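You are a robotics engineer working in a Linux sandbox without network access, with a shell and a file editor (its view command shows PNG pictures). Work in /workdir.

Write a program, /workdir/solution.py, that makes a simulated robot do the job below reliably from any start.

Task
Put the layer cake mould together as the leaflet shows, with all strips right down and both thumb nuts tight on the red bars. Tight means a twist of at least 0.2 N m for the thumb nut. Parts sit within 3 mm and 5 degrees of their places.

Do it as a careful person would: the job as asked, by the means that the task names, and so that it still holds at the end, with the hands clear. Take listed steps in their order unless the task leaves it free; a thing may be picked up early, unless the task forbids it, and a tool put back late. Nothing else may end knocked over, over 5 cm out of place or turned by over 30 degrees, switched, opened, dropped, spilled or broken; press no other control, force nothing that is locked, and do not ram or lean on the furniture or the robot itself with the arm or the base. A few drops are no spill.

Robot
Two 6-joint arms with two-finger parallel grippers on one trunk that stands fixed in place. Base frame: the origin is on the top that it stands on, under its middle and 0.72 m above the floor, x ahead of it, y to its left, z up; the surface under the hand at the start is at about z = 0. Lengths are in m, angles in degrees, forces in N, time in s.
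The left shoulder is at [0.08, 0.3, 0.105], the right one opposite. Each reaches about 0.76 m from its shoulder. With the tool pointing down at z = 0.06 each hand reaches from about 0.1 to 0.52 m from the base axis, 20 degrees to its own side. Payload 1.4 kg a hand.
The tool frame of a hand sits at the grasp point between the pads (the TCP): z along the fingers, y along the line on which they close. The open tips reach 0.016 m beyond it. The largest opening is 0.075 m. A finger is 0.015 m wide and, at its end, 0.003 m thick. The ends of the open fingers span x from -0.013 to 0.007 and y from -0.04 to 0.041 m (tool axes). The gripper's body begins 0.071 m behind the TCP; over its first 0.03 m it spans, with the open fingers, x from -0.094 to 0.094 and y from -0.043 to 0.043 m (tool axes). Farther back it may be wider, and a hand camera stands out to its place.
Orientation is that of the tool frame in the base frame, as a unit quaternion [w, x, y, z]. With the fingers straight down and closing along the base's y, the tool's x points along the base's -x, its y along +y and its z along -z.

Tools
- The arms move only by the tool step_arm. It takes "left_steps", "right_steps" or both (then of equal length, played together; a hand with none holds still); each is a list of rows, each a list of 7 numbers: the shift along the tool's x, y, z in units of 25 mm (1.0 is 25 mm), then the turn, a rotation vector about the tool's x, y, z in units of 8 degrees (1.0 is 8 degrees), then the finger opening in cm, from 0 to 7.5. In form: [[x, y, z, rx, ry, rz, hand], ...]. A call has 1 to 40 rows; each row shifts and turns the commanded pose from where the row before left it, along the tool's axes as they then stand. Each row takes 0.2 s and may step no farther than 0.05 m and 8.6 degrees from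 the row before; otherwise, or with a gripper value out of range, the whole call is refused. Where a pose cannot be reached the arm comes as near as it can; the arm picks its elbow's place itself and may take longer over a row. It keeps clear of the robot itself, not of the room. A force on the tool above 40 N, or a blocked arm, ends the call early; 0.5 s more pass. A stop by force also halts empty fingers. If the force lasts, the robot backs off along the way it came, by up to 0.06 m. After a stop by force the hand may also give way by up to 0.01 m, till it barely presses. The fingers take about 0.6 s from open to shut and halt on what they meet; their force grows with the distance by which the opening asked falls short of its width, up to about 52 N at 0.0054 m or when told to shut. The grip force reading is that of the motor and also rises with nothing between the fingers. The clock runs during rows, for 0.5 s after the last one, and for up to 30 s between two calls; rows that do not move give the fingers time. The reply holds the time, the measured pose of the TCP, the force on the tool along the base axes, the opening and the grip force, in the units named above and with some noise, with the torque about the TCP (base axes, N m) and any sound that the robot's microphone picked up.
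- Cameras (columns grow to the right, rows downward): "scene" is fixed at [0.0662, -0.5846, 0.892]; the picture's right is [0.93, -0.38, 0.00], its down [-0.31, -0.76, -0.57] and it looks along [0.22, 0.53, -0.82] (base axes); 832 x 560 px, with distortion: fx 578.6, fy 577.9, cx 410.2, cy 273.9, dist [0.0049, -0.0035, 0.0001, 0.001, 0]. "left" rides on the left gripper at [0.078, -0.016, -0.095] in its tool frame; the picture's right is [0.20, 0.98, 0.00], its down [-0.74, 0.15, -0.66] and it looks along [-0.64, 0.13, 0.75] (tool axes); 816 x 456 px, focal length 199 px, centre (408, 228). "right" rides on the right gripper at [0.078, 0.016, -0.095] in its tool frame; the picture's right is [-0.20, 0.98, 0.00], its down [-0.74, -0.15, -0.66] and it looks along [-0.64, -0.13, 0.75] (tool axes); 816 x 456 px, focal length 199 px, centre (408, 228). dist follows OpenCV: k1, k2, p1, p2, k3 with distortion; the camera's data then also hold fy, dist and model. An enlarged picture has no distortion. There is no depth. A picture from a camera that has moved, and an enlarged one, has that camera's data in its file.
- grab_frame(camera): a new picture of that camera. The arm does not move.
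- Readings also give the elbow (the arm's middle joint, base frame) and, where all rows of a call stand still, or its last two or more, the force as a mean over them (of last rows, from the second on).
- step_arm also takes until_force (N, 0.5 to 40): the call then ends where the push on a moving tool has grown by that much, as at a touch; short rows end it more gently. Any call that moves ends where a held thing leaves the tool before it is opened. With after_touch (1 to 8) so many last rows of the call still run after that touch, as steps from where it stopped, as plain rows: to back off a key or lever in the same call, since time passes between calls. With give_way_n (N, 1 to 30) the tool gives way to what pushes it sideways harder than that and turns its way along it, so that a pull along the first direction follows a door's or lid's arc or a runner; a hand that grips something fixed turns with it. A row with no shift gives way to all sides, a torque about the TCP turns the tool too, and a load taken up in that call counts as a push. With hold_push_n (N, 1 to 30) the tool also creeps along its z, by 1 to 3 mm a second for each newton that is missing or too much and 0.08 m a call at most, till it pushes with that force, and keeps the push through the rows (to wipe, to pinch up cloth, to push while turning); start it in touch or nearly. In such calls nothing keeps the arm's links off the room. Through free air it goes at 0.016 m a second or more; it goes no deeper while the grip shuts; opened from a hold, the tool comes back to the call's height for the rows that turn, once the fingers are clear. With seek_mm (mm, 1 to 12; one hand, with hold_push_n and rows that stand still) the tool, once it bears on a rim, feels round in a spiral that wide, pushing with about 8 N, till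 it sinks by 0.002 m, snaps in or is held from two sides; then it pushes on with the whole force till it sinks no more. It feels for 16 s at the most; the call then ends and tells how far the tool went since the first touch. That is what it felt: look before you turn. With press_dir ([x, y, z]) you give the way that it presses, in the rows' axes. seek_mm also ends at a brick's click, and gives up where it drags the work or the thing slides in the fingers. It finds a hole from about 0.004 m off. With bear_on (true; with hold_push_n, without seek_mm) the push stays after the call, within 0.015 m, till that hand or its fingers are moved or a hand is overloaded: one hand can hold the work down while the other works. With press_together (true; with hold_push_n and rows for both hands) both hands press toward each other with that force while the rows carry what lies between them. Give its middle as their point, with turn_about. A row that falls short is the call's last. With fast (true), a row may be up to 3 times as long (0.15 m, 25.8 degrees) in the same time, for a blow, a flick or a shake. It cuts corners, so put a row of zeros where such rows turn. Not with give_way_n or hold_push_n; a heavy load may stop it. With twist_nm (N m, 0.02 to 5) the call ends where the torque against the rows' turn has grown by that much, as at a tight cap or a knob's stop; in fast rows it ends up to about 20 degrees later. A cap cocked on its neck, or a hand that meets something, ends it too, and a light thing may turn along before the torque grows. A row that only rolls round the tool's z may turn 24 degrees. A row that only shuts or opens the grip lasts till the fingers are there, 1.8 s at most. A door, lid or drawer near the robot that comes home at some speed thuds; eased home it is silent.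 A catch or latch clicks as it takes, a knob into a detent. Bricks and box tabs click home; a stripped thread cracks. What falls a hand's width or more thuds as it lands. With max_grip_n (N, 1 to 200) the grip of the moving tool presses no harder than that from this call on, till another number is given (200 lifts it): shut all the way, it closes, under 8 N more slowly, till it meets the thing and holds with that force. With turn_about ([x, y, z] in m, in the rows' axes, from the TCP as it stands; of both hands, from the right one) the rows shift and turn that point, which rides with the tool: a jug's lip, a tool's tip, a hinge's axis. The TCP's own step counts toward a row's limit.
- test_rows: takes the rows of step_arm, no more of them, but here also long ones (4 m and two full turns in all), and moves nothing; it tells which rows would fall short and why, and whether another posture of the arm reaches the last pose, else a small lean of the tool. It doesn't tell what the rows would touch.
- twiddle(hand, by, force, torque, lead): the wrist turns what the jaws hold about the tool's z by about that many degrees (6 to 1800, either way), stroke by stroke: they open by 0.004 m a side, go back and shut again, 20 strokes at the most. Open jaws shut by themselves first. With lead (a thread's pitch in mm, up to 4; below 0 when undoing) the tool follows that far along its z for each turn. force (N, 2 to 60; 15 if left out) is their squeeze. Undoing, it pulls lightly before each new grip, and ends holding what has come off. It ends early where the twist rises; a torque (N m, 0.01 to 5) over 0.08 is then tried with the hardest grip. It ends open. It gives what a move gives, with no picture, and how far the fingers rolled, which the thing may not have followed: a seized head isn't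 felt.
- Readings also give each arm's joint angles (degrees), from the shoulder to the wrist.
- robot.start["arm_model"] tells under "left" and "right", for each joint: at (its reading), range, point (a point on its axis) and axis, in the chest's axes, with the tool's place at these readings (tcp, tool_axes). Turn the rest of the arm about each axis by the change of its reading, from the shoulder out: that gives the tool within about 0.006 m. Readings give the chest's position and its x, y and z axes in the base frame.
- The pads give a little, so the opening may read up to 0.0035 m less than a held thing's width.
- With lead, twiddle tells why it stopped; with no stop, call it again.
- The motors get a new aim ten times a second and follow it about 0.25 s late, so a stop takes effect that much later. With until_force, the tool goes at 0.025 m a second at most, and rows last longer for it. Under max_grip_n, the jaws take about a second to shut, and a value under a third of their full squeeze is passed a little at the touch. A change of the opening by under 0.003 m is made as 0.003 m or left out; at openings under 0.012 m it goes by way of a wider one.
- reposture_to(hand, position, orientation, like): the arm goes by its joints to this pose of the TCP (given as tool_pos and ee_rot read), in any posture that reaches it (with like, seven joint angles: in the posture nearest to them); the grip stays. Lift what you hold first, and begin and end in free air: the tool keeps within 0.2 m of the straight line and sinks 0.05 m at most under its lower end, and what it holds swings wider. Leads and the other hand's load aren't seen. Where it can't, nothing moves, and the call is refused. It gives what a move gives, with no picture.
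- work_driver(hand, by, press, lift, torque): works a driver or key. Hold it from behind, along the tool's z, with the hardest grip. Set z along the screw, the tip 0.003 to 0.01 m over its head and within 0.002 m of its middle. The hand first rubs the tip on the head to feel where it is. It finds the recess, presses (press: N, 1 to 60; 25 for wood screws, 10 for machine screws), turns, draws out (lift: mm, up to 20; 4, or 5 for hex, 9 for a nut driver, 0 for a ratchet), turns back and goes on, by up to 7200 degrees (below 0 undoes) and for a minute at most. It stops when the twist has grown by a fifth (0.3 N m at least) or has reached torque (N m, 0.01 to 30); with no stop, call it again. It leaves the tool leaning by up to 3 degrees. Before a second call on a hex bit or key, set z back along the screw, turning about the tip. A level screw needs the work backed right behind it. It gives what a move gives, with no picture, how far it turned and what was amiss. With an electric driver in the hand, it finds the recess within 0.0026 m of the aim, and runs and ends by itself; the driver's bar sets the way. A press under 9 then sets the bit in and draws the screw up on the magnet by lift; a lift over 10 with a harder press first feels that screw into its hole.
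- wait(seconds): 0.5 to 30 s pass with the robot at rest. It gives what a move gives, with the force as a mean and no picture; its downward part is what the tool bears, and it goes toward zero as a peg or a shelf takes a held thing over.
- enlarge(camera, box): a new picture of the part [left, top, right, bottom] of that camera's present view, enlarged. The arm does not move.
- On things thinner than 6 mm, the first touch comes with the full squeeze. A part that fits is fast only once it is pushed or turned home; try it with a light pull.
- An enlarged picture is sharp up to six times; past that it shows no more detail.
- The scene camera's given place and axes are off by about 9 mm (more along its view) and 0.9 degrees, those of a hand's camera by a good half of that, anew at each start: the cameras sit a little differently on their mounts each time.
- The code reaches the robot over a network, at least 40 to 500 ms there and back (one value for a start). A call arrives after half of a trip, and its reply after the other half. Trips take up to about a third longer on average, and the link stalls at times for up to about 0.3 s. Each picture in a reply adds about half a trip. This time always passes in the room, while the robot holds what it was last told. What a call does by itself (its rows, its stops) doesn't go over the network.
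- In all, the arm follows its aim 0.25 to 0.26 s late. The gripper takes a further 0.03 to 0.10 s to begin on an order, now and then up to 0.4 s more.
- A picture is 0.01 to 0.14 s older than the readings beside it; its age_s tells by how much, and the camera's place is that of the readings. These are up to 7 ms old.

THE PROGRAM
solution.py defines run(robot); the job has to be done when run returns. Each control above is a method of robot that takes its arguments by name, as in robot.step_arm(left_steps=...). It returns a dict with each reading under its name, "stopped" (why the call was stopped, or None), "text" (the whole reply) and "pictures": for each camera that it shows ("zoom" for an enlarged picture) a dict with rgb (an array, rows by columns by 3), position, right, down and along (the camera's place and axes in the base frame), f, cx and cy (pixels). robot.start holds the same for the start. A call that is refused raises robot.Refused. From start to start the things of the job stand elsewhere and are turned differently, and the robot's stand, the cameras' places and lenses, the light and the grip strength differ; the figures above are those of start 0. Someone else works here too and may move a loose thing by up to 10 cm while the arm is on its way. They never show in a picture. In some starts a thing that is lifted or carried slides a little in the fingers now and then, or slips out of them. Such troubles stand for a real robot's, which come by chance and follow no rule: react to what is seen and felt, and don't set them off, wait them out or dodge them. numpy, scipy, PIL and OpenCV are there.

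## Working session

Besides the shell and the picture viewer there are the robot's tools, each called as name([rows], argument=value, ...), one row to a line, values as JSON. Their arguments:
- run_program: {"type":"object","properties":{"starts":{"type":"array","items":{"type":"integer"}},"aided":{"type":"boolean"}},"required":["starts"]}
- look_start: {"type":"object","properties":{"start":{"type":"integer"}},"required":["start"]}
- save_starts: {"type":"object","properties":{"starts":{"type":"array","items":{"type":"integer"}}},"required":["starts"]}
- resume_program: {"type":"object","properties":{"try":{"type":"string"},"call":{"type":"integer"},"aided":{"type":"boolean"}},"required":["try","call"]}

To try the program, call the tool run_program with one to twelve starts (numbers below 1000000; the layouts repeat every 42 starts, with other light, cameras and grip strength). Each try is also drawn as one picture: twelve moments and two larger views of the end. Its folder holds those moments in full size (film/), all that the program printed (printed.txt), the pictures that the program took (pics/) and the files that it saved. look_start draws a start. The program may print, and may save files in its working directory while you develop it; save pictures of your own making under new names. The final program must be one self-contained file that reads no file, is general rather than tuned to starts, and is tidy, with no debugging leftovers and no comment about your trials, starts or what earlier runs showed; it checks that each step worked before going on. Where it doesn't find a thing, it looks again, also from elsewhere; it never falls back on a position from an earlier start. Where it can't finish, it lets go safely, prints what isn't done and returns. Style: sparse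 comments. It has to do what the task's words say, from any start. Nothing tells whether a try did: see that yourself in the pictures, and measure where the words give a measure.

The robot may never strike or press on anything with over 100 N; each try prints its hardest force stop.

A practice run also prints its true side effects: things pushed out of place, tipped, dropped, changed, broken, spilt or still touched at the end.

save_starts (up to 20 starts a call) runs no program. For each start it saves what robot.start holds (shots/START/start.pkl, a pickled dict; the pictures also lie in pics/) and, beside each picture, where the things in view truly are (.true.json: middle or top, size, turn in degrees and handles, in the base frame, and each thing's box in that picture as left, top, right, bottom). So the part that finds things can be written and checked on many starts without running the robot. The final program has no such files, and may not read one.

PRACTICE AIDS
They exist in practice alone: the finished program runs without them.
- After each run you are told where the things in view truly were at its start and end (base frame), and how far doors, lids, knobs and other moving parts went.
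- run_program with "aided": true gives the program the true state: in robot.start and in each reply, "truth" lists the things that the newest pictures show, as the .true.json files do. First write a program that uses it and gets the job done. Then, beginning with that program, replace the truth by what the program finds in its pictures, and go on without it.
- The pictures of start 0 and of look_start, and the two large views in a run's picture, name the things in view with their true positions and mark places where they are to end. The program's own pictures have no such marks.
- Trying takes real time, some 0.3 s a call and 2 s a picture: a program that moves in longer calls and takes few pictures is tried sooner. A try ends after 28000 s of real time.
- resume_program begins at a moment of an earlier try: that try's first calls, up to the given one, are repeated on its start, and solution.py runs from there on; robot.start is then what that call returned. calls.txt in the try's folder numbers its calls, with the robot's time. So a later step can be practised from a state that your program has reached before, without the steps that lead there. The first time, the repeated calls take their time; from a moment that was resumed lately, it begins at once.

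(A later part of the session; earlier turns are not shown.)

```bash
cd /workdir; cat dev/parts/g_plan.py dev/parts/f_bench.py
```

```text
# Planning

EASE = np.array([0, 0, 12, 5, 0, 0]) * DEG   # further margin to the limits in free air
PINCH = np.array([-0.5, 0, 13])              # where the pads meet, in the tool frame
LEVEL_TIPS = 13                              # the lean in degrees at which the fingers' ends are level
BACK = upright(z=(0, -25, -50))              # tool poses on the way to a part in the other hand
WIDER = 10                                   # how much more the fingers open for it
LOOKOUTS = grid(range(-60, 91, 15), (-25, -5, 15, 30), range(52, 113, 15), (78, 55), 90, range(-105, 106, 30)) * DEG
LOOKOUTS = LOOKOUTS[abs(LOOKOUTS[:, 1:4].sum(1) - 155 * DEG) < 26 * DEG]


def grip_pose(z, offset, lean):
    """The tool's pose in a part's frame that pinches it at height z."""
    downward = np.diag([1.0, -1, -1]) @ rotation(np.multiply.outer(lean, (0, DEG, 0)))
    return upright(-offset, 0, z) @ pose(axes=downward) @ pose(-PINCH)


class Kind:
    """How one kind of part is gripped, how far it is lifted out and from where it is lowered."""

    def __init__(self, width, opening, z, offsets, rise=15, hover=15, play=None, turns=2, press=0):
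        self.width, self.opening, self.z = width, opening, z
        self.rise, self.hover, self.play, self.press = rise, hover, play, press
        offset, lean = grid(offsets, range(-35, 36, 5)).T
        self.grips = grip_pose(z, offset, lean)
        self.costs = ((lean - LEVEL_TIPS * (press > 0)) / 20) ** 2 + (offset / 40) ** 2 + 0.2 * (offset < 0)
        self.turns = upright(yaw=np.arange(turns) * 2 * np.pi / turns)


# A flat strip is so low that the fingers have to be pressed down beside it.
KINDS = {LONG: Kind(5, 20, 31, (16, -16, 28, -28), 15, 10, IN_SLOT),
         CROSS: Kind(5, 20, 29, (0, 45, -45), 15, 44, IN_SLOT),
         BAR: Kind(22, 38, 7, (10, 0, -10), 10, 27, spread(0.4, 0.4, 0.15, 0.3, 0.1, 1.5)),
         NUT: Kind(30, 44, 7, (0,), 10, 17, spread(0.2, 0.2, 0.5, 0.3, 0.3, 90), 24),
         FLAT_LONG: Kind(44, 60, 8, (28, -28, 75, -75), press=7.5),
         FLAT_CROSS: Kind(40, 56, 8, (0, 45, -45), press=7.5),
         TIPPED_BAR: Kind(10, 28, 11, (40, -40)), UPTURNED_BAR: Kind(22, 38, 6, (40, -40)),
         TIPPED_NUT: Kind(16, 32, 22, (0,)), UPTURNED_NUT: Kind(30, 44, 7, (0,), turns=24)}


class Move(NamedTuple):
    """A hand takes a part to a place or, with none, passes it to the other hand."""
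    cost: float
    hand: Hand = None
    grip: np.ndarray = None
    place: Place = None


def cheapest(moves):
    return min(moves, key=lambda move: move.cost, default=Move(np.inf))


class Planner(Bench):
    def load_points(self, hand, opening):
        """Points on the fingers and on what they hold, in the tool frame."""
        points = hand.finger_points(opening) + hand.finger_edges(opening)
        if hand.held:
            points.append(mapped(hand.held.value, hand.held.shape.points[::4]))
        return np.vstack(points)

    def room(self, hand, q, opening, ignore=(), floor=0.0, beside=None):
        """How far the arm keeps off everything else, with the other arm as it is or at beside."""
        centres, radii = hand.spheres(q)
        points = mapped(hand.poses(q), self.load_points(hand, opening))
        centres = np.concatenate([centres[..., 3:, :], points], -2)
        radii = np.r_[radii[3:], np.zeros(points.shape[-2])]
        room = np.minimum(centres[..., 2] - floor, norm(centres[..., :2], axis=-1) - 40)
        if not self.leaflet.known():
            room = np.minimum(room, 520 - centres[..., 0])
        other = self.other(hand)
        for centre, radius in zip(*other.spheres(other.arm.q if beside is None else beside)):
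            room = np.minimum(room, norm(centres - centre, axis=-1) - radius - 12)
        for body in self.bodies():
            if body not in ignore and body is not hand.held:
                local, boxes = mapped(inv(body.world()), centres), body.shape.boxes
                if body.shape not in (PLATE, LEAFLET):
                    boxes = [(boxes[:, 0].min(0), boxes[:, 1].max(0))]
                for low, high in boxes:
                    room = np.minimum(room, norm(local - np.clip(local, low, high), axis=-1))
        return (room - radii).min(-1)

    def strain(self, hand, q):
        """A cost that grows as joints near their limits."""
        margins = np.minimum(q - hand.arm.low, hand.arm.high - q) / (np.array([20, 20, 35, 10, 20, 20]) * DEG)
        return (np.maximum(0, 1 - margins) ** 2).sum(-1)

    def rate(self, hand, goals, rise, opening, ignore):
        """The cost of working at these tool poses with a straight way up of rise."""
        q, miss = hand.angles(raised(goals, (0, rise, rise + 30)))
        costs = np.full(goals.shape[:-2], np.inf)
        fine = (miss[:2] < 0.3).all(0)
        if fine.any():
            q = q[:, fine]
            room = self.room(hand, q[0], opening, ignore, beside=PARKED)
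            wide = self.room(hand, q[0], opening, set(self.bodies()) - {self.leaflet}, -99, beside=PARKED)
            tight = np.where((room < 1.5) | (wide < 3), np.inf, 1 / np.maximum(room, 1) + 15 / np.maximum(wide, 1))
            costs[fine] = self.strain(hand, q[:2]).max(0) + miss[2, fine] / 20 + tight
        shoulder = norm(mapped(goals, GRIPPER[:, :3])[..., :2] - hand.arm.stand[:2, 3], axis=-1) - GRIPPER[:, 3]
        costs += np.maximum(0, 75 - shoulder.min(-1)) / 2.5
        for setback in self.setbacks:
            costs += 3 * np.exp(-norm(untwist(inv(setback) @ goals) / spread(*[30] * 6), axis=-1) ** 2)
        return costs

    def grip_costs(self, hand, part, shape, place, grips, rise):
        """The cost of each grip on a part that lies in this shape at this pose, for each way round."""
        kind, ignore = KINDS[shape], [part] if shape.proper in self.slots else [part, self.plate]
        held, hand.held = hand.held, None
        costs = self.rate(hand, place @ kind.turns[:, None] @ grips, rise, kind.opening, ignore)
        hand.held = held
        return costs

    def transfer(self, part, source, place):
        """The easiest move of a part to a place, from the pose source or, with None, as it is held."""
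        kind, moves = KINDS[part.shape], []
        for hand in self.hands:
            if source is not None:
                grips = kind.grips
                picking = kind.costs + self.grip_costs(hand, part, part.shape, source, grips, kind.rise)
            elif hand.held is part:
                grips, picking = inv(part.value)[None], np.zeros((1, 1))
            else:
                continue
            placing = np.zeros((1, len(grips))) if place is None else self.grip_costs(
                hand, part, part.shape, place.world(), grips, kind.hover if place.base else kind.rise)
            costs = picking.min(0) + placing.min(0)
            best = costs.argmin()
            before, after = kind.turns[[picking[:, best].argmin(), placing[:, best].argmin()]]
            moves.append(Move(costs[best], hand, before @ grips[best],
                              place and Place(place.base, place.value @ after @ inv(before))))
        return cheapest(moves)

    def stands(self, part):
        """Free places where a part can be set down to be gripped anew."""
        return ([] if part.shape is NUT else self.vacancies(part)) + self.clearings(part)

    def clearings(self, part):
        """Places on the bare table with room for the part and the fingers."""
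        x, y, yaw = grid(range(160, 460, 30), range(-420, 421, 30), (0, 45, 90, 135)[:1 if part.shape is NUT else 4]).T
        spots, view = upright(x, y, 0, yaw * DEG), self.overview
        ground = grid(*np.linspace(-1, 1, 15) * (part.shape.boxes.max((0, 1))[:2, None] + 25), 0)
        labels = view.lookup(view.label, view.pixels(mapped(inv(view.camera.world()) @ spots, ground)), OTHER)
        free = (labels == TABLE).mean(1) > 0.97
        for body in set(self.bodies()) - {part}:
            local = mapped(inv(body.world()) @ spots, ground)[..., :2]
            low, high = body.shape.boxes.min((0, 1))[:2], body.shape.boxes.max((0, 1))[:2]
            free &= ~((local > low - 5) & (local < high + 5)).all(2).any(1)
        chosen = []
        for spot in sorted(spots[free], key=lambda spot: norm(spot[:2, 3] - (280, 0))):
            if all(norm(spot[:2, 3] - other[:2, 3]) > 80 or spot[0, 0] != other[0, 0] for other in chosen):
                chosen.append(spot)
        return [Place(None, spot) for spot in chosen[:16]]

    def plan(self, part, place):
        """The next move that gets a part to its place, by way of a stand or the other hand where need be."""
        source = None if any(hand.held is part for hand in self.hands) else part.world()
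        if part.shape is not part.shape.proper:
            return self.transfer(part, source, None)
        best = self.transfer(part, source, place)
        if source is None and mapped(inv(part.value), PINCH[None])[0, 2] > part.shape.height - 6:
            best = best._replace(cost=best.cost + 8)   # held by its very edge
        for stand in self.stands(part) if best.cost > 7 else []:
            toll = 3 if stand.base or part.shape not in self.slots else 12   # a strip on the table may topple
            move = self.transfer(part, source, stand) if toll < best.cost else Move(np.inf)
            if move.cost + toll < best.cost:
                cost = move.cost + toll + self.transfer(part, stand.world(), place).cost
                best = cheapest([best, move._replace(cost=cost)])
        return best

    def passing_costs(self, giver, grips):
        """What each of these grips of the other hand costs by its nearness to the giver's fingers."""
        given, taken = (np.vstack(giver.finger_points(opening) + giver.finger_edges(opening))
                        for opening in (giver.gap, KINDS[giver.held.shape.proper].opening + WIDER))
        gaps = KDTree(given).query(mapped(giver.held.value @ grips, taken))[0].min(-1)
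        return (15 / np.maximum(gaps, 1)) ** 2

    def meeting(self, giver, place):
        """The giver's posture and the other hand's grip for passing a part on, bound for the place."""
        part, taker = giver.held, self.other(giver)
        shape = part.shape.proper
        kind = KINDS[shape]
        grips = part.shape.side @ kind.turns[:, None] @ kind.grips
        placing = self.grip_costs(taker, part, shape, place.world(), kind.grips, kind.hover).min(0)
        costs = (kind.costs + np.minimum(placing, 10) + self.passing_costs(giver, grips)).ravel()
        choices = self.rng.choice(np.argsort(costs)[:20], 30000)
        grips = grips.reshape(-1, 4, 4)[choices]
        spots = pose(self.rng.uniform((240, -80, 160), (400, 80, 260), (len(grips), 3)),
                     Rotation.random(len(grips), self.rng).as_matrix())
        gives, takes = spots @ inv(part.value), spots @ grips
        facing = (gives - takes)[:, 1, 2] * np.sign(taker.arm.stand[1, 3])
        trials = np.argsort(5 * (np.maximum(gives, takes)[:, 2, 2] > 0.2) - facing)[:4000]
        (q, miss), (r, misses) = giver.angles(gives[trials]), taker.angles(takes[trials] @ BACK[:, None])
        costs = costs[choices[trials]] + self.strain(giver, q) + self.strain(taker, r).max(0) + miss + misses.max(0)
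        for i in np.argsort(costs)[:60]:
            if costs[i] < 30 and min(self.room(giver, q[i], giver.gap, floor=STUD_TOP, beside=PARKED),
                                     self.room(giver, q[i], giver.gap, floor=STUD_TOP, beside=r[0, i]),
                                     self.room(taker, r[:, i], kind.opening, [part], STUD_TOP, q[i]).min()) > 12:
                return q[i], grips[trials[i]]
        raise Trouble(f"the hands can't pass the {shape.name} on")

    def stroke(self, nut, place):
        """The hand and its grips on a nut, turning clockwise, that make the longest stroke."""
        best = (0, None, None)
        for hand in self.hands:
            for lean in range(-30, 31, 5):
                grips = upright(yaw=np.arange(720, 0, -10) * DEG) @ grip_pose(8 + abs(lean) / 15, 0, lean)
                q, miss = hand.angles(raised(place.world() @ grips, (0, 8)), slack=-EASE / 3)
                fine = (miss < 0.3).all(0)
                fine[fine] = self.room(hand, q[0, fine], KINDS[NUT].opening, self.nuts + self.bars + [self.plate],
                                       beside=PARKED) > 8
                length = 0
                for last, good in enumerate(fine):
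                    length = (length + 1) * good
                    worth = length - abs(lean) / 5 + 2 * (hand is self.active)
                    if length > 3 and worth > best[0]:
                        best = worth, hand, grips[last + 1 - length:last + 1]
        if not best[0]:
            raise Trouble("no hand can turn the thumb nut")
        return best[1:]

    def column(self, hand, q, height):
        """Joint angles that take the tool straight up to this height, leaning it off the limits."""
        start = hand.poses(q)
        rise = max(0.0, height - start[2, 3])
        heights = np.linspace(0, rise, 2 + int(rise / 10))
        return hand.angles(raised(start, heights), q, lever=60.0,
                           slack=-np.outer(np.minimum(heights / 40, 1), EASE))[0]

    def route(self, hand, goal):
        """The postures that lead straight up from here, and those across to above the goal."""
        floor = STUD_TOP + 18 + 2 * np.sqrt(hand.tool.doubt_from(None)[2, 2])
        for least, height in grid((10, 4), range(110, 260, 15)):
            up, end = self.column(hand, hand.arm.q, height), self.column(hand, goal, height)[-1]
            for retreat in (0, 12, 24, 36):
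                middle = (up[-1] + end) / 2 + np.array([0, -1, 1, 0, 0, 0]) * retreat * DEG
                across = np.vstack([np.linspace(up[-1], middle, 12), np.linspace(middle, end, 12)])
                if self.room(hand, across, hand.opening, floor=floor - least).min() > least:
                    return up, [middle, end][not retreat:]
        raise Trouble(f"the {hand.side} arm has no free way")

    def sight(self, hand, points, beside):
        """For each lookout, the share of the points that the camera sees, and where the camera is."""
        cameras = hand.poses(LOOKOUTS) @ hand.camera.value
        local = mapped(inv(cameras), points)
        u, v = np.moveaxis(local[..., :2] / np.maximum(local[..., 2:], 1), -1, 0)
        seen = (abs(u) < 1.8) & (abs(v) < 1) & ((v < -0.25) | (abs(u) > v + 0.8))
        eyes = cameras[:, None, :3, 3]
        rays = points - eyes
        for centre, radius in zip(*self.other(hand).spheres(beside)):
            shares = np.clip(((centre - eyes) * rays).sum(-1) / (rays * rays).sum(-1), 0, 1)
            seen &= norm(eyes + shares[..., None] * rays - centre, axis=-1) > radius
        return seen.mean(1), eyes[:, 0]

    def lookout(self, hand, worth, beside):
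        """The lookout of the greatest worth that has room and can be got to."""
        q = LOOKOUTS[np.argsort(-worth)[:400]]
        for posture in (beside, self.other(hand).arm.q):
            q = q[self.room(hand, q, hand.opening, floor=STUD_TOP, beside=posture) > 40]
        for posture in q[:6]:
            with suppress(Trouble):
                self.route(hand, posture)
                return posture
        raise Trouble(f"the {hand.side} arm has no room to look from")
# Seeing

ON_TABLE = spread(15, 15, 0.2, 0.1, 0.1, 12)
IN_SLOT = spread(0.7, 0.3, 0.15, 1, 0.1, 0.15)
SETTLING = spread(1, 1, 1, 1.5, 0.7, 0.5)   # of a part that is let go
DROPPED = spread(4, 2, 2.5, 4, 1.5, 0.7)    # of one that falls into a slot or a place
PROPPED = spread(8, 8, 2.5, 8, 1.5, 5)      # of a strip that falls over


class Place(NamedTuple):
    """Where a part can rest: on a base, or with none on the table."""
    base: Body
    value: np.ndarray

    def world(self):
        return self.base.world() @ self.value if self.base else self.value


def rest(part, place):
    """How far above its place a part comes to rest: a nut slides only to the start of the thread."""
    return 7 if part.shape is NUT and place.base else 0


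class Bench:
    """The robot and the things, as far as they are known."""

    def __init__(self, robot):
        self.robot, self.belief, self.rng = robot, Belief(), np.random.default_rng(0)
        self.hands = [Hand(robot, self.belief, side) for side in ("left", "right")]
        picture = robot.start["pictures"]["scene"]
        self.scene = Camera(self.belief, "scene", picture, camera_pose(picture), spread(8, 8, 12, 0.7, 0.7, 0.7))
        self.loose = [Body(self.belief, shape)
                      for shape in (PLATE, LONG_RACK, CROSS_RACK, BAR, BAR, NUT, NUT, LEAFLET)]
        self.plate, long_rack, cross_rack = self.loose[:3]
        self.bars, self.nuts, self.leaflet = self.loose[3:5], self.loose[5:7], self.loose[7]
        self.leaflet_likeness = 1.2
        self.longs, self.crosses = (
            [Body(self.belief, shape, upright(0, y, SLOT_FLOOR), IN_SLOT, rack) for y in slots]
            for shape, slots, rack in ((LONG, LONG_SLOTS, long_rack), (CROSS, CROSS_SLOTS, cross_rack)))
        self.slots = {parts[0].shape: [Place(part.parent, part.value) for part in parts]
                      for parts in (self.longs, self.crosses)}
        self.places = {shape: [Place(self.plate, value) for value in values] for shape, values in (
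            (LONG, upright(0, GROOVES, GROOVE_FLOOR)), (CROSS, upright(NOTCHES, 0, DECK, np.pi / 2)),
            (BAR, upright(STUDS, 0, 47, np.pi / 2)), (NUT, upright(STUDS, 0, 63)))}
        self.active = self.watcher = self.overview = None
        self.setbacks = []   # tool poses at which a step went wrong

    def other(self, hand):
        return self.hands[hand is self.hands[0]]

    def bodies(self):
        return [body for body in self.loose + self.longs + self.crosses if body.known()]

    def view(self, camera, box=None, picture=None):
        if picture is None and box is None:
            picture = self.robot.grab_frame(camera=camera.name)["pictures"][camera.name]
        elif picture is None:
            picture = self.robot.enlarge(camera=camera.name, box=box)["pictures"]["zoom"]
        view = View(camera, picture)
        ball = np.vstack([circle(1, 0, 8), circle(0.7, 0.7, 6), circle(0.7, -0.7, 6)])
        for hand in self.hands:
            if camera is hand.camera:
                view.hide(mapped(hand.tool.world(), grid((-80, 5), (-62, 62), (-72, -100))))
            else:
                for centre, radius in zip(*hand.spheres(hand.arm.q)):
                    view.hide(centre + 0.9 * radius * ball)
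        return view

    def hide_fingers(self, view):
        for hand in self.hands:
            for points in hand.finger_points(hand.gap):
                view.hide(mapped(hand.tool.world(), points))
        return view

    def blur(self, view, body):
        """By how many pixels the body may lie off its believed place in the view."""
        trials = self.rng.multivariate_normal(np.zeros(6), body.doubt_from(view.camera), 60, method="eigh")
        local = mapped(body.seen_from(view.camera) @ twist(trials), body.shape.boxes.mean(1))
        pixels = np.clip(view.pixels(local), -view.size, 2 * view.size)
        return norm(pixels.std(0), axis=1).max()

    def align(self, view, body):
        cov = 2 * body.doubt_from(view.camera)
        errors = view.best_match(body.shape, body.world(), cov, self.rng)
        self.belief.measure(body.jacobian_from(view.camera), errors, spread(2, 2, 2, 1, 1, 1))

    def parts_on(self, body):
        return [part for part in self.bodies() if part.parent is body]

    def occupant(self, shape, place):
        return next((part for part in self.parts_on(place.base) if part.shape is shape
                     and norm(part.value[:2, 3] - place.value[:2, 3]) < 12), None)

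    def vacancies(self, part):
        """The free places and slots that would take a part."""
        return [place for place in self.places.get(part.shape, []) + self.slots.get(part.shape, [])
                if place.base.known() and self.occupant(part.shape, place) in (None, part)]

    def confirm(self, view, body):
        """Fits the body with what sits on it. Gives the fit if the view bears it out."""
        saved, parts, blur = self.belief.save(), self.parts_on(body), self.blur(view, body)
        if body.parent is None and blur > 5:
            self.align(view, body)
        fit = fit_edges([view], [body, *parts], self.bodies(), np.clip(1.5 * self.blur(view, body), 2.5, 4))
        if fit.support(body, parts) > np.interp(blur, (2, 10), (0.4, 0.5)) + max(0, fit.surprise - 40) / 500:
            return fit
        self.belief.restore(saved)
        return None

    def track(self, views, part, usual, rare, enough=0.64):
        """Fits a part that has shifted by the usual sigmas or, from several guesses, by the rare."""
        part.loosen(usual)
        saved = self.belief.save()
        fit = fit_edges(views, [part], self.bodies(), 3)
        if fit.support(part) > enough and fit.surprise < 8:
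            return True
        best = fit.support(part) + 0.04, self.belief.save()
        self.belief.restore(saved)
        part.loosen(rare)
        saved = self.belief.save()
        for guess in self.rng.normal(size=(25, 6)) * rare * np.linspace(0, 1.5, 25)[:, None] ** 0.5:
            self.belief.restore(saved)
            part.nudge(guess)
            support = fit_edges(views, [part], self.bodies(), 4).support(part)
            if support > best[0]:
                best = support, self.belief.save()
        self.belief.restore(best[1] if best[0] > 0.5 else saved)
        return best[0] > 0.5

    def search(self, view, body):
        """Looks for a body all over the view."""
        twins = [other.world()[:3, 3] for other in self.bodies() if other.shape.proper is body.shape]
        saved = self.belief.save()
        for likeness, place in view.candidates(body.shape, self.rng):
            if likeness > 1.2 and all(norm(place[:2, 3] - twin[:2]) > 22 for twin in twins):
                if place[:3, 0] @ body.last[:3, 0] < 0:
                    place = place @ upright(yaw=np.pi)
                body.reset(place, ON_TABLE)
                # Where it lies depends on where the camera really is.
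                errors = body.doubt_from(view.camera).diagonal()[:2]
                body.loosen(np.r_[np.sqrt(errors), 0, 0, 0, 0])
                self.belief.measure(body.jacobian_from(view.camera)[:2], np.zeros(2), (10, 10))
                if self.confirm(view, body) and view.likeness(body.shape, body.world()) > 1:
                    return True
                self.belief.restore(saved)
        return False

    def level(self, place):
        """The height of what lies under a pose: a strip holder or the table."""
        return RACK_TOP * any((abs((inv(rack.world()) @ place)[:2, 3]) < rack.shape.boxes[0, 1, :2]).all()
                              for rack in self.bodies() if rack.shape in (LONG_RACK, CROSS_RACK))

    def guesses(self, view, part):
        """Shapes, bases, poses and sigmas to try for a part that has got lost."""
        for place in self.vacancies(part):
            for lift in (rest(part, place), RACK_TOP - SLOT_FLOOR):
                yield part.shape, place.base, place.value @ upright(z=lift), DROPPED
        view = view.without(body for body in self.bodies() if body.shape.proper in (part.shape, LEAFLET))
        for shape, level in FALLS[part.shape]:
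            for likeness, place in view.candidates(shape, self.rng, level)[:2]:
                if likeness > 0.8 and self.level(place) == level:
                    for turn in upright(yaw=(0, np.pi)):
                        yield shape, None, place @ turn, PROPPED if part.shape in self.slots else ON_TABLE

    def locate(self, views, part):
        """Looks for a part that has got lost: where it could stand, and lying on any side."""
        saved = self.belief.save()
        best = 0.55, part.shape, None, saved
        for part.shape, part.parent, value, sigmas in list(self.guesses(views[0], part)):
            part.reset(value, sigmas)
            fit = fit_edges(views, [part], self.bodies(), 4)
            seen = sum(len(outline.points) for outline in fit.outlines)
            worth = fit.support(part) - fit.surprise / 300 - 10 / (seen + 1)
            self.note("guess", part, fit)
            if worth > best[0]:
                best = worth, part.shape, part.parent, self.belief.save()
            self.belief.restore(saved)
        _, part.shape, part.parent, saved = best
        self.belief.restore(saved)

    def find_leaflet(self, view):
        """The leaflet is only kept clear of, so the view in which it fits best is enough."""
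        for likeness, place in view.candidates(LEAFLET, self.rng):
            facing = place[:2, 0] @ place[:2, 3]
            if facing > 350 and likeness > self.leaflet_likeness:
                self.leaflet.parent, self.leaflet_likeness = self.scene, likeness
                self.leaflet.value = inv(self.scene.world()) @ place

    def shown(self, view, body):
        """The share of the body that the view should show."""
        local = mapped(body.seen_from(view.camera), body.shape.patches[0][0])
        return (view.lookup(view.hidden, view.pixels(local), 1) == 0).mean()

    def scan(self, view):
        """Checks the things that are known and looks for the others."""
        things = [body for body in self.loose if body.parent is None and body is not self.leaflet]
        for body in things:
            if body.known() and self.shown(view, body) > 0.5 and not self.confirm(view, body):
                if view.likeness(body.shape, body.world()) < 0:
                    body.forget()
        for body in things:
            if not body.known() and not body.handled:
                self.search(view, body)
        self.find_leaflet(view)

    def fit_fingers(self, hand):
        """Finds how the camera sits on the hand from where it sees the open fingers."""
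        view, saved, results = self.view(hand.camera), self.belief.save(), []
        for shift in ((0, 0, 0), (0, 7, 0), (0, -7, 0), (5, 0, 5), (-5, 0, -5)):
            hand.camera.value = pose(shift) @ hand.camera.value
            outlines = fit_edges([view], hand.fingers, [], 8).outlines
            results.append((sum(outline.weights.mean() for outline in outlines) / 2, self.belief.save()))
            self.belief.restore(saved)
        support, saved = max(results, key=lambda result: result[0])
        if support > 0.55:
            self.belief.restore(saved)
            fit_edges([self.view(hand.camera, [306, 150, 510, 264])], hand.fingers, [], 3)
            hand.camera.loosen(spread(0.2, 0.2, 0.2, 0.05, 0.05, 0.05))
        return support > 0.55
```

```bash
cd /workdir; cat dev/parts/e_arm.py dev/parts/b_shapes.py
```

```text
# Arms

JOINTS = [0, 1, 3, 4, 5, 6]
FRICTION = np.array([0.25, 0.65, 0.6, 0.35, 0.4, 0.33]) * DEG   # lag at which a joint moves
PLAY = spread(0.4, 0.4, 0.25, 0.06, 0.06, 0.08)                 # what the arm's model leaves over
PARKED = np.array([-30, -25, 113, 75, 90, 0]) * DEG
ROW = np.array([25, 25, 25, 8 * DEG, 8 * DEG, 8 * DEG])
# Spheres (x, y, z, radius) that fill the gripper's body and camera, in the tool frame.
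GRIPPER = np.array([(-44, 0, -120, 48), (-70, 22, -95, 24), (-70, -22, -95, 24), (-20, 28, -93, 24),
                    (-20, -28, -93, 24), (30, 0, -125, 25), (82, 0, -110, 30)], float)


class Linkage(Frame):
    """An arm's joints; its value holds their offsets and their droop under gravity."""

    def __init__(self, belief, start, side):
        model = start["arm_model"][side]
        points = 1000 * np.array(model["point"])[JOINTS]
        self.stand = pose(1000 * np.array(start["chest position"]) + points[0])
        sigmas = np.array([3, 2, 2, 3, 1.5, 3.5, 0, 0.5, 0.6, 1.5, 0.5, 0]) * DEG
        super().__init__(belief, np.zeros(12), sigmas, Frame(belief, self.stand, spread(4, 4, 3, 0.9, 0.9, 0)))
        self.points, self.axes = points - points[0], np.array(model["axis"])[JOINTS]
        self.axes /= norm(self.axes, axis=1, keepdims=True)
        self.screws = np.zeros((6, 4, 4))
        self.screws[:, :3, :3] = np.cross(np.eye(3), self.axes[:, None])
        self.screws[:, :3, 3] = np.cross(self.points, self.axes)
        self.zero = np.array(model["at"])[JOINTS] * DEG
        self.q = self.zero.copy()
        self.tip = pose(1000 * np.array(model["tcp"]) - points[0],
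                        rotation(rotvec(np.array(model["tool_axes"]).T)))
        self.low, self.high = (np.array(model["range"])[JOINTS] + (5, -5)).T * DEG
        self.low[2] = 38 * DEG   # near a straight elbow the readings mislead

    def chain(self, q, base):
        """The tool's pose, the joints' axes and the joints' points."""
        angles = (q - self.zero)[..., None, None]
        links = np.eye(4) + np.sin(angles) * self.screws + (1 - np.cos(angles)) * (self.screws @ self.screws)
        for i in range(6):
            base = links[..., i, :, :] = base @ links[..., i, :, :]
        axes = (links[..., :3, :3] @ self.axes[..., None])[..., 0]
        return base @ self.tip, axes, mapped(links, self.points[:, None])[..., 0, :]

    def as_read(self, q):
        return self.chain(q, self.stand)

    def levers(self, q):
        tool, axes, points = self.as_read(q)
        return np.cross(axes, points - mapped(tool, GRIPPER[:1, :3]))[..., 2] / 250

    def as_built(self, q):
        return self.chain(q + self.value[:6] + self.value[6:] * self.levers(q), self.parent.world())

    def world(self):
        key = (self.q.tobytes(), self.value.tobytes(), self.parent.value.tobytes())
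        if getattr(self, "memo", [None])[0] != key:
            self.memo = key, self.as_built(self.q)[0]
        return self.memo[1]

    def freedoms(self):
        _, axes, points = self.as_built(self.q)
        J = np.c_[np.cross(points, axes), axes].T
        return np.c_[J, J * self.levers(self.q)]

    def nudge(self, errors):
        self.value = self.value + errors

    def inverse(self, goals, q, chain, lever=150.0, slack=0.0):
        """Joint angles nearest to the goals, and the miss; lever weighs turns against shifts."""
        q = np.array(np.broadcast_to(q, goals.shape[:-2] + (6,)))
        low, high = self.low - slack, self.high + slack
        for _ in range(25):
            tool, axes, points = chain(q)
            miss = np.concatenate([goals[..., :3, 3] - tool[..., :3, 3],
                                   lever * rotvec(goals[..., :3, :3] @ inv(tool[..., :3, :3]))], -1)
            J = np.concatenate([np.cross(axes, tool[..., None, :3, 3] - points), lever * axes], -1)
            step = (J @ miss[..., None])[..., 0]
            for _ in range(2):
                J = J * ~((q <= low) & (step < 0) | (q >= high) & (step > 0))[..., None]
                step = solve(J @ J.swapaxes(-1, -2) + 4 * np.eye(6), J @ miss[..., None])[..., 0]
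            if abs(step).max() < 1e-5:
                break
            q = np.clip(q + step / np.maximum(1, abs(step).max(-1, keepdims=True) / 0.4), low, high)
        return q, norm(miss, axis=-1)

    def guess(self, goals):
        """A posture from which the inverse finds the goals with the elbow up."""
        reach = goals[..., :3, 3] - self.stand[:3, 3]
        q = np.zeros(goals.shape[:-2] + (6,)) + np.array([0, 25, 75, 75, 90, 0]) * DEG
        q[..., 0] = np.arctan2(reach[..., 1], reach[..., 0]) * np.sign(self.axes[0, 2])
        tool, axes, _ = self.as_read(q)
        now, then = tool[..., :3, 1], goals[..., :3, 1]
        q[..., 5] = np.arctan2((np.cross(now, then) * axes[..., 5, :]).sum(-1), (now * then).sum(-1))
        return np.clip(q, self.low, self.high)


class Hand:
    """Moves one arm. The command runs ahead of the joints by their sag and their friction."""

    def __init__(self, robot, belief, side):
        self.robot, self.side = robot, side
        self.arm = Linkage(belief, robot.start, side)
        self.tool = Frame(belief, np.eye(4), PLAY, self.arm)
        picture = robot.start["pictures"][side]
        mount = inv(self.arm.stand @ self.arm.tip) @ camera_pose(picture)
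        self.camera = Camera(belief, side, picture, mount, spread(4, 3.5, 5, 0.3, 0.3, 0.3), self.tool)
        self.fingers = [Body(belief, finger_shape(sign), pose((0, 37.5 * sign, 0)), parent=self.tool)
                        for sign in (-1, 1)]
        self.held, self.opening, self.calibrated = None, 75.0, False
        self.command, self.sag = self.arm.q.copy(), np.zeros(6)
        self.read(robot.start)

    def read(self, reply):
        self.gap = 1000 * reply[self.side + "_finger_gap"]
        self.force = np.array(reply[self.side + "_ft_force"])
        # The tool's place is read more finely than the angles.
        q = np.array(reply[self.side + "_joint angles"])[JOINTS] * DEG
        tool, axes, points = self.arm.as_read(q)
        J = np.cross(axes, tool[:3, 3] - points)
        miss = 1000 * np.array(reply[self.side + "_tool_pos"]) - tool[:3, 3]
        self.arrive(q + J @ solve(J.T @ J + 2e4 * np.eye(3), miss))

    def arrive(self, q):
        way = abs(q - self.arm.q).max()
        keep = np.exp(-np.sqrt(way / (5 * DEG)))
        self.tool.reset(twist(keep * untwist(self.tool.value)), PLAY, keep)
        self.arm.loosen(np.repeat([0.02 * DEG * np.sqrt(way), 0], 6))
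        self.arm.q = q

    def poses(self, q):
        return self.arm.as_built(q)[0] @ self.tool.value

    def angles(self, goals, q=None, **options):
        q = self.arm.guess(goals) if q is None else q
        return self.arm.inverse(goals @ inv(self.tool.value), q, self.arm.as_built, **options)

    def finger_points(self, opening):
        return [(points + (0, opening / 2, 0)) * (1, side, 1) for points in (FINGER, HEEL) for side in (-1, 1)]

    def finger_edges(self, opening):
        return [finger.shape.points[::2] + (0, side * opening / 2, 0) for finger, side in zip(self.fingers, (-1, 1))]

    def spheres(self, q):
        """Centres and radii of spheres that fill the arm and the gripper's body."""
        tool, axes, points = self.arm.as_built(q)
        shares = np.linspace(0, 1, 6)[:, None]
        links = [points[..., [i], :] * (1 - shares) + points[..., [i + 1], :] * shares for i in (1, 2)]
        wrist = points[..., [4], :] + axes[..., [4], :] * [[-30], [0], [30]]
        centres = np.concatenate([*links, wrist, points[..., 5:, :], mapped(tool, GRIPPER[:, :3])], -2)
        return centres, np.r_[np.full(16, 42), GRIPPER[:, 3]]

    def call(self, control, **arguments):
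        reply = getattr(self.robot, control)(**arguments)
        self.read(reply)
        if reply["stopped"]:
            self.command = self.arm.q + self.sag
        return reply["stopped"]

    def send(self, commands, opening=None, **options):
        """Plays commanded joint angles, one to a row; returns why it stopped, if it did."""
        self.opening = self.opening if opening is None else opening
        for first in range(0, len(commands), 40):
            batch = np.array([self.command, *commands[first:first + 40]])
            poses = self.arm.as_read(batch)[0]
            rows = np.insert(untwist(inv(poses[:-1]) @ poses[1:]) / ROW, 6, self.opening / 10, axis=1)
            self.command = batch[-1]
            stopped = self.call("step_arm", **{self.side + "_steps": rows.tolist()}, **options)
            if stopped:
                return stopped
        return None

    def paced(self, commands, pace, turn=7.5):
        """The way through these commands, cut into rows of at most pace mm and turn degrees."""
        way = np.array([self.command, *commands])
        way = np.concatenate([np.linspace(a, b, 8) for a, b in zip(way, way[1:])])
        poses = self.arm.as_read(way)[0]
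        steps = untwist(inv(poses[:-1]) @ poses[1:])
        rows = np.maximum(norm(steps[:, :3], axis=1) / pace, norm(steps[:, 3:], axis=1) / (turn * DEG))
        rows = np.r_[0, np.cumsum(rows + 1e-9)]
        marks = np.linspace(0, rows[-1], int(rows[-1]) + 2)[1:]
        return np.array([np.interp(marks, rows, joint) for joint in way.T]).T

    def leading(self, path):
        """The commands under which the joints keep to the path despite their friction."""
        q, lead, commands = self.arm.q, self.command - self.sag - self.arm.q, []
        lead = np.clip(lead, -FRICTION, FRICTION)
        for target in path:
            lead = np.clip(lead + FRICTION * (target - q) / (0.1 * DEG), -FRICTION, FRICTION)
            commands.append(target + self.sag + lead)
            q = target
        return commands

    def follow(self, path, pace=25.0, turn=7.5, free=True, **options):
        """Moves along joint angles; unless free, the hand may meet something on the way."""
        commands = self.paced(self.leading(path), pace, turn)
        stopped = self.send([*commands, commands[-1]], fast=turn > 8, **options)
        if free and (stopped or abs(path[-1] - self.arm.q).max() > 2.5 * DEG):
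            raise Trouble(stopped or f"the {self.side} arm was held up")
        if free:
            self.sag += 0.3 * np.clip(path[-1] - self.arm.q, -0.6 * DEG, 0.6 * DEG)
        return stopped

    def miss(self, q):
        """How the tool, or what it holds, lies off where these joint angles would put it."""
        point = self.held.value if self.held else np.eye(4)
        return untwist(inv(self.poses(q) @ point) @ self.tool.world() @ point)

    def straight(self, goal):
        """Joint angles along a straight line from here to the goal."""
        here = self.tool.world()
        way = untwist(inv(here) @ goal)
        shares = np.linspace(0, 1, 2 + int(norm(way[:3]) / 8 + norm(way[3:]) / (5 * DEG)))[1:, None]
        path, miss = self.angles(here @ twist(shares * way), self.arm.q, slack=2 * DEG)
        if miss.max() > 2:
            raise Trouble(f"the {self.side} arm can't reach")
        return path

    def rise(self, height):
        self.follow(self.straight(raised(self.tool.world(), height)[0]), 6)

    def withdraw(self, way):
        self.follow(self.straight(self.tool.world() @ upright(z=-way)), 8)

    def reach(self, goal):
        """Goes straight to the goal, making up for a joint that sticks; tells if it got there."""
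        path = self.straight(goal)
        stopped = self.follow(path, 5, free=False)
        if not stopped and 4 < norm(self.miss(path[-1])[:3]) < 10:
            stopped = self.send([self.command + 0.7 * (path[-1] - self.arm.q)] * 2)
        return not stopped and norm(self.miss(path[-1])[:3]) < 6

    def swing(self, q):
        """Goes through free air by the joints. This also tells the robot's own command anew."""
        command = self.leading([q])[0] - self.sag
        goal = self.arm.as_read(command)[0]
        try:
            stopped = self.call("reposture_to", hand=self.side, position=(goal[:3, 3] / 1000).tolist(),
                                orientation=Rotation.from_matrix(goal[:3, :3]).as_quat(scalar_first=True).tolist(),
                                like=np.insert(command / DEG, 2, 0).tolist())
        except self.robot.Refused:
            self.follow([q])
            return
        if stopped:
            raise Trouble(f"the {self.side} arm was stopped: {stopped}")
        self.command, self.sag = command, np.zeros(6)

    def settle(self, goal, tolerance):
        """Centres the tool on the goal by fading shakes that free the joints of their friction."""
        q = self.straight(goal)[-1]
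        shakes = np.outer(np.arange(7, -1, -1) / 4 * (-1) ** np.arange(8), FRICTION * (1, 1, -1, 1, 1, 1))
        for _ in range(2):
            miss = self.miss(q)
            if norm(miss[:3] * (1, 1, 0.6)) + 60 * abs(miss[5]) < tolerance:
                break
            if self.send([*self.paced([q + self.sag], 10), *(q + self.sag + shakes)]):
                raise Trouble(f"the {self.side} arm was held up")
            self.sag += 0.5 * np.clip(q - self.arm.q, -0.6 * DEG, 0.6 * DEG)

    def holds(self, width):
        return abs(self.gap - width + 1.5) < 2.6

    def relax(self):
        self.send([*self.paced([self.arm.q + self.sag], 25), self.arm.q + self.sag])

    def grip(self, opening):
        self.send([self.command] * 2, opening)

    def clasp(self, goal, width, name):
        """Goes to the goal and shuts the fingers on a thing of this width."""
        opening = self.opening
        if not self.reach(goal):
            raise Trouble(f"the fingers don't get to the {name}")
        self.grip(0)
        if not self.holds(width):
            self.grip(opening)
            raise Trouble(f"the fingers missed the {name}")


# Shapes

class Shape:
    """Edges to fit, boxes that hide and block, and patches whose colours tell the thing."""

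    def __init__(self, name, height, *colours):
        self.name, self.height, self.colours = name, height, colours
        self.points, self.tangents = np.zeros((2, 0, 3))
        self.boxes = np.zeros((0, 2, 3))
        self.rods, self.patches = [], []
        self.proper, self.side = self, np.eye(4)

    def edge(self, a, b, step=3.0):
        a, run = np.array(a, float), np.subtract(b, a)
        count = max(1, round(norm(run) / step))
        shares = np.arange(1, count + 1)[:, None] / (count + 1)
        self.points = np.vstack([self.points, a + shares * run])
        self.tangents = np.vstack([self.tangents, np.tile(run / norm(run), (count, 1))])

    def rim(self, x0, x1, y0, y1, z, end_step=3.0):
        for x, y in ((x0, y0), (x1, y1)):
            self.edge((x0, y, z), (x1, y, z))
            self.edge((x, y0, z), (x, y1, z), end_step)

    def ring(self, radius, z, count):
        self.points = np.vstack([self.points, circle(radius, z, count)])
        self.tangents = np.vstack([self.tangents, np.cross((0, 0, 1), circle(1, 0, count))])

    def box(self, x0, x1, y0, y1, z0, z1):
        self.boxes = np.concatenate([self.boxes, [[(x0, y0, z0), (x1, y1, z1)]]])

    def patch(self, points, worth):
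        self.patches.append((points, np.array([worth.get(c, 0.0) for c in range(OTHER + 1)])))

    def on_table(self, inside, around, others=None, ground=(TABLE,)):
        self.patch(inside, {**dict.fromkeys(ground, -2), **dict.fromkeys(self.colours, 1), **(others or {})})
        self.patch(around, {**dict.fromkeys(ground, 1), **dict.fromkeys(self.colours, -2)})

    def rolled(self, degrees, middle, x, y, height):
        """The shape as it lies when it has fallen over, with its height middle over the origin."""
        shape = Shape(self.name, height, *self.colours)
        side = pose((0, 0, height / 2), rotation((degrees * DEG, 0, 0))) @ upright(z=-middle)
        shape.points, shape.tangents = mapped(side, self.points), self.tangents @ side[:3, :3].T
        shape.boxes, shape.proper, shape.side = np.sort(mapped(side, self.boxes), axis=1), self, side
        shape.on_table(np.vstack([border(x - 3, y - 3, height - 2), border(x / 2, y / 3, height - 2)]),
                       border(x + 8, y + 8, 0.6 * height, 16), ground=(TABLE, WOOD, BRASS))
        return shape

    def edges_from(self, eye):
        """All edge points and tangents, with the outlines of the rods as seen from eye."""
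        points, tangents = [self.points], [self.tangents]
        for x, radius, z0, z1 in self.rods:
            dx, dy = eye[0] - x, eye[1]
            if np.hypot(dx, dy) > 2 * radius:
                opening = np.arccos(radius / np.hypot(dx, dy))
                for angle in np.arctan2(dy, dx) + np.array([opening, -opening]):
                    points.append(grid(x + radius * np.cos(angle), radius * np.sin(angle),
                                       np.arange(z0, z1, 2)))
                    tangents.append(0 * points[-1] + (0, 0, 1))
        return np.vstack(points), np.vstack(tangents)


GROOVES, NOTCHES, STUDS = (-67.5, -22.5, 22.5, 67.5), (-56, 0, 56), (-88, 88)
LONG_SLOTS, CROSS_SLOTS = (-60, -20, 20, 60), (-40, 0, 40)
SLOT_FLOOR, RACK_TOP, GROOVE_FLOOR, DECK, STUD_TOP = 9, 21, 9, 13, 77


def plate_shape():
    shape = Shape("base plate", DECK, PALE)
    shape.rim(-115, 115, -90, 90, DECK)
    shape.box(-115, 115, -90, 90, 3, DECK)
    for y in GROOVES:
        shape.rim(-104.5, 104.5, y - 4.3, y + 4.3, DECK, 1.5)
    for x in STUDS:
        shape.rods.append((x, 4, DECK + 3, STUD_TOP - 3))
        shape.box(x - 2.7, x + 2.7, -2.7, 2.7, DECK, STUD_TOP)
    shape.on_table(np.vstack([border(110, 85, DECK), border(60, 45, DECK, 6)]),
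                   border(123, 98, 7, 16), {WOOD: -2})
    return shape


def rack_shape(name, x, y, strips, strangers):
    shape = Shape(name, RACK_TOP, WOOD, BRASS)
    shape.rim(-x, x, -y, y, RACK_TOP)
    shape.box(-x, x, -y, y, 0, RACK_TOP)
    for corner in grid((-x, x), (-y, y)):
        shape.edge((*corner, 2), (*corner, RACK_TOP))
    shape.on_table(np.vstack([border(x - 5, y - 5, RACK_TOP), border(x / 2, y / 2, RACK_TOP, 6)]),
                   border(x + 10, y + 10, 10, 16), {strips: 0.7, strangers: -2})
    return shape


def long_strip_shape():
    shape = Shape("long strip", 44, PALE)
    shape.box(-102, 102, -2.5, 2.5, 0, 24)
    for a, b in np.reshape([-102, *np.add.outer(NOTCHES, (-3, 3)).flat, 102], (-1, 2)):
        shape.box(a, b, -2.5, 2.5, 24, 42)
        shape.box(a + 2, b - 2, -2.5, 2.5, 42, 44)
        for x, y in ((a, -2.5), (b, 2.5)):
            shape.edge((a + 2, y, 44), (b - 2, y, 44))
            shape.edge((x, -2.5, 42), (x, 2.5, 42), 1.5)
        for x, y in grid((a, b), (-2.5, 2.5)):
            shape.edge((x, y, 0 if abs(x) == 102 else 24), (x, y, 42), 2)
    for y in (-2.5, 2.5):
        shape.edge((-102, y, 0), (102, y, 0))
    return shape


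def cross_strip_shape():
    shape = Shape("cross strip", 40, GREEN)
    shape.box(-83, 83, -2.5, 2.5, 20, 40)
    shape.rim(-83, 83, -2.5, 2.5, 40, 1)
    for a, b in np.reshape([-83, *np.add.outer(GROOVES, (-3, 3)).flat, 83], (-1, 2)):
        shape.box(a, b, -2.5, 2.5, 0, 20)
        for y in (-2.5, 2.5):
            shape.edge((a + 2, y, 0), (b - 2, y, 0))
        for x, y in grid((a, b), (-2.5, 2.5)):
            shape.edge((x, y, 2), (x, y, 40 if abs(x) == 83 else 20), 2)
    return shape


def bar_shape():
    shape = Shape("clamp bar", 16, RED)
    shape.rim(-80, 80, -11, 11, 16, 1.5)
    for z in (6, 16):
        shape.ring(4.6, z, 20)
    shape.box(-80, 80, -11, 11, 6, 16)
    for side in (-1, 1):
        foot = *sorted((side * 70.5, side * 80)), -11, 11, 0
        shape.box(*foot, 6)
        shape.rim(*foot, 2)
        shape.edge((-70, side * 11, 6), (70, side * 11, 6))
    for corner in grid((-80, 80), (-11, 11)):
        shape.edge((*corner, 0), (*corner, 16), 2)
    shape.on_table(border(77, 8, 13), border(88, 19, 10))
    return shape


def nut_shape():
    shape = Shape("thumb nut", 16, BRASS, WOOD)
    shape.ring(14.5, 15.5, 48)
    shape.ring(4.1, 16, 24)
    shape.ring(14.5, 5, 48)
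    shape.ring(8.8, 0, 24)
    shape.ring(4.1, 0, 24)
    shape.rods.append((0, 14.7, 6, 15))
    for x, y in ((10, 10), (13.4, 5), (5, 13.4)):
        shape.box(-x, x, -y, y, 5, 15.4)
    shape.box(-6, 6, -6, 6, 0, 5)
    shape.on_table(np.vstack([circle(12, 13, 16), circle(12, 8, 8)]), circle(24, 10, 24))
    return shape


def leaflet_shape():
    """Its origin is the middle of its front foot, and it leans back along x."""
    shape = Shape("leaflet", 0, PALE)
    for z in range(0, 265, 53):
        shape.box(z / 2, 193, -210, 210, z, z + 53)
    for z in (5, 260):
        shape.edge((z / 2, -210, z), (z / 2, 210, z))
    sheet = grid(0, np.linspace(-200, 200, 16), (8, 40, 120, 250))
    sheet[:, 0] = sheet[:, 2] / 2
    shape.on_table(sheet, np.vstack([grid((-10, -25), np.linspace(-200, 200, 16), 0),
                                     grid((10, 40, 70), (-260, -230, 230, 260), 0)]))
    return shape


def finger_shape(side):
    shape = Shape("finger", 0, DARK)
    corners = FINGER * (1, side, 1)
    for a, b, step in ((0, 1, 4), (1, 2, 3), (3, 4, 1), (4, 5, 3), (5, 6, 3)):
        shape.edge(corners[a], corners[b], step)
    return shape


# A finger's corners in the tool frame, with y counted outward from its pad.
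FINGER = np.array([(-51.5, 2.2, -36.8), (-6.9, -0.4, 13), (4, 0.2, 15.5), (6, -0.2, 13.6),
                   (6, 2.5, 14.5), (5.9, 7.4, -12.6), (5.9, 18.5, -39), (4.7, 24.7, -60),
                   (6.3, 2.9, -53.5), (2, 26, -67), (-55, 3, -60), (-50, 22, -60)])
HEEL = grid(range(-92, -19, 12), (0, 14, 28), (-49, -70))
PLATE, BAR, NUT, LEAFLET = plate_shape(), bar_shape(), nut_shape(), leaflet_shape()
LONG, CROSS = long_strip_shape(), cross_strip_shape()
LONG_RACK = rack_shape("long strip holder", 113, 77, PALE, GREEN)
CROSS_RACK = rack_shape("cross strip holder", 94, 57, GREEN, PALE)
FLAT_LONG, FLAT_CROSS = LONG.rolled(90, 22, 102, 22, 5), CROSS.rolled(90, 20, 83, 20, 5)
TIPPED_BAR, UPTURNED_BAR = BAR.rolled(90, 11, 80, 5, 22), BAR.rolled(180, 8, 80, 11, 16)
TIPPED_NUT, UPTURNED_NUT = NUT.rolled(90, 8, 12, 8, 30), NUT.rolled(180, 8, 12, 12, 16)
# How a part may lie when it has fallen, and on what level.
FALLS = {LONG: ((FLAT_LONG, 0), (FLAT_LONG, RACK_TOP)), CROSS: ((FLAT_CROSS, 0), (FLAT_CROSS, RACK_TOP)),
         BAR: ((BAR, 0), (TIPPED_BAR, 0), (UPTURNED_BAR, 0)), NUT: ((NUT, 0), (TIPPED_NUT, 0), (UPTURNED_NUT, 0))}
```

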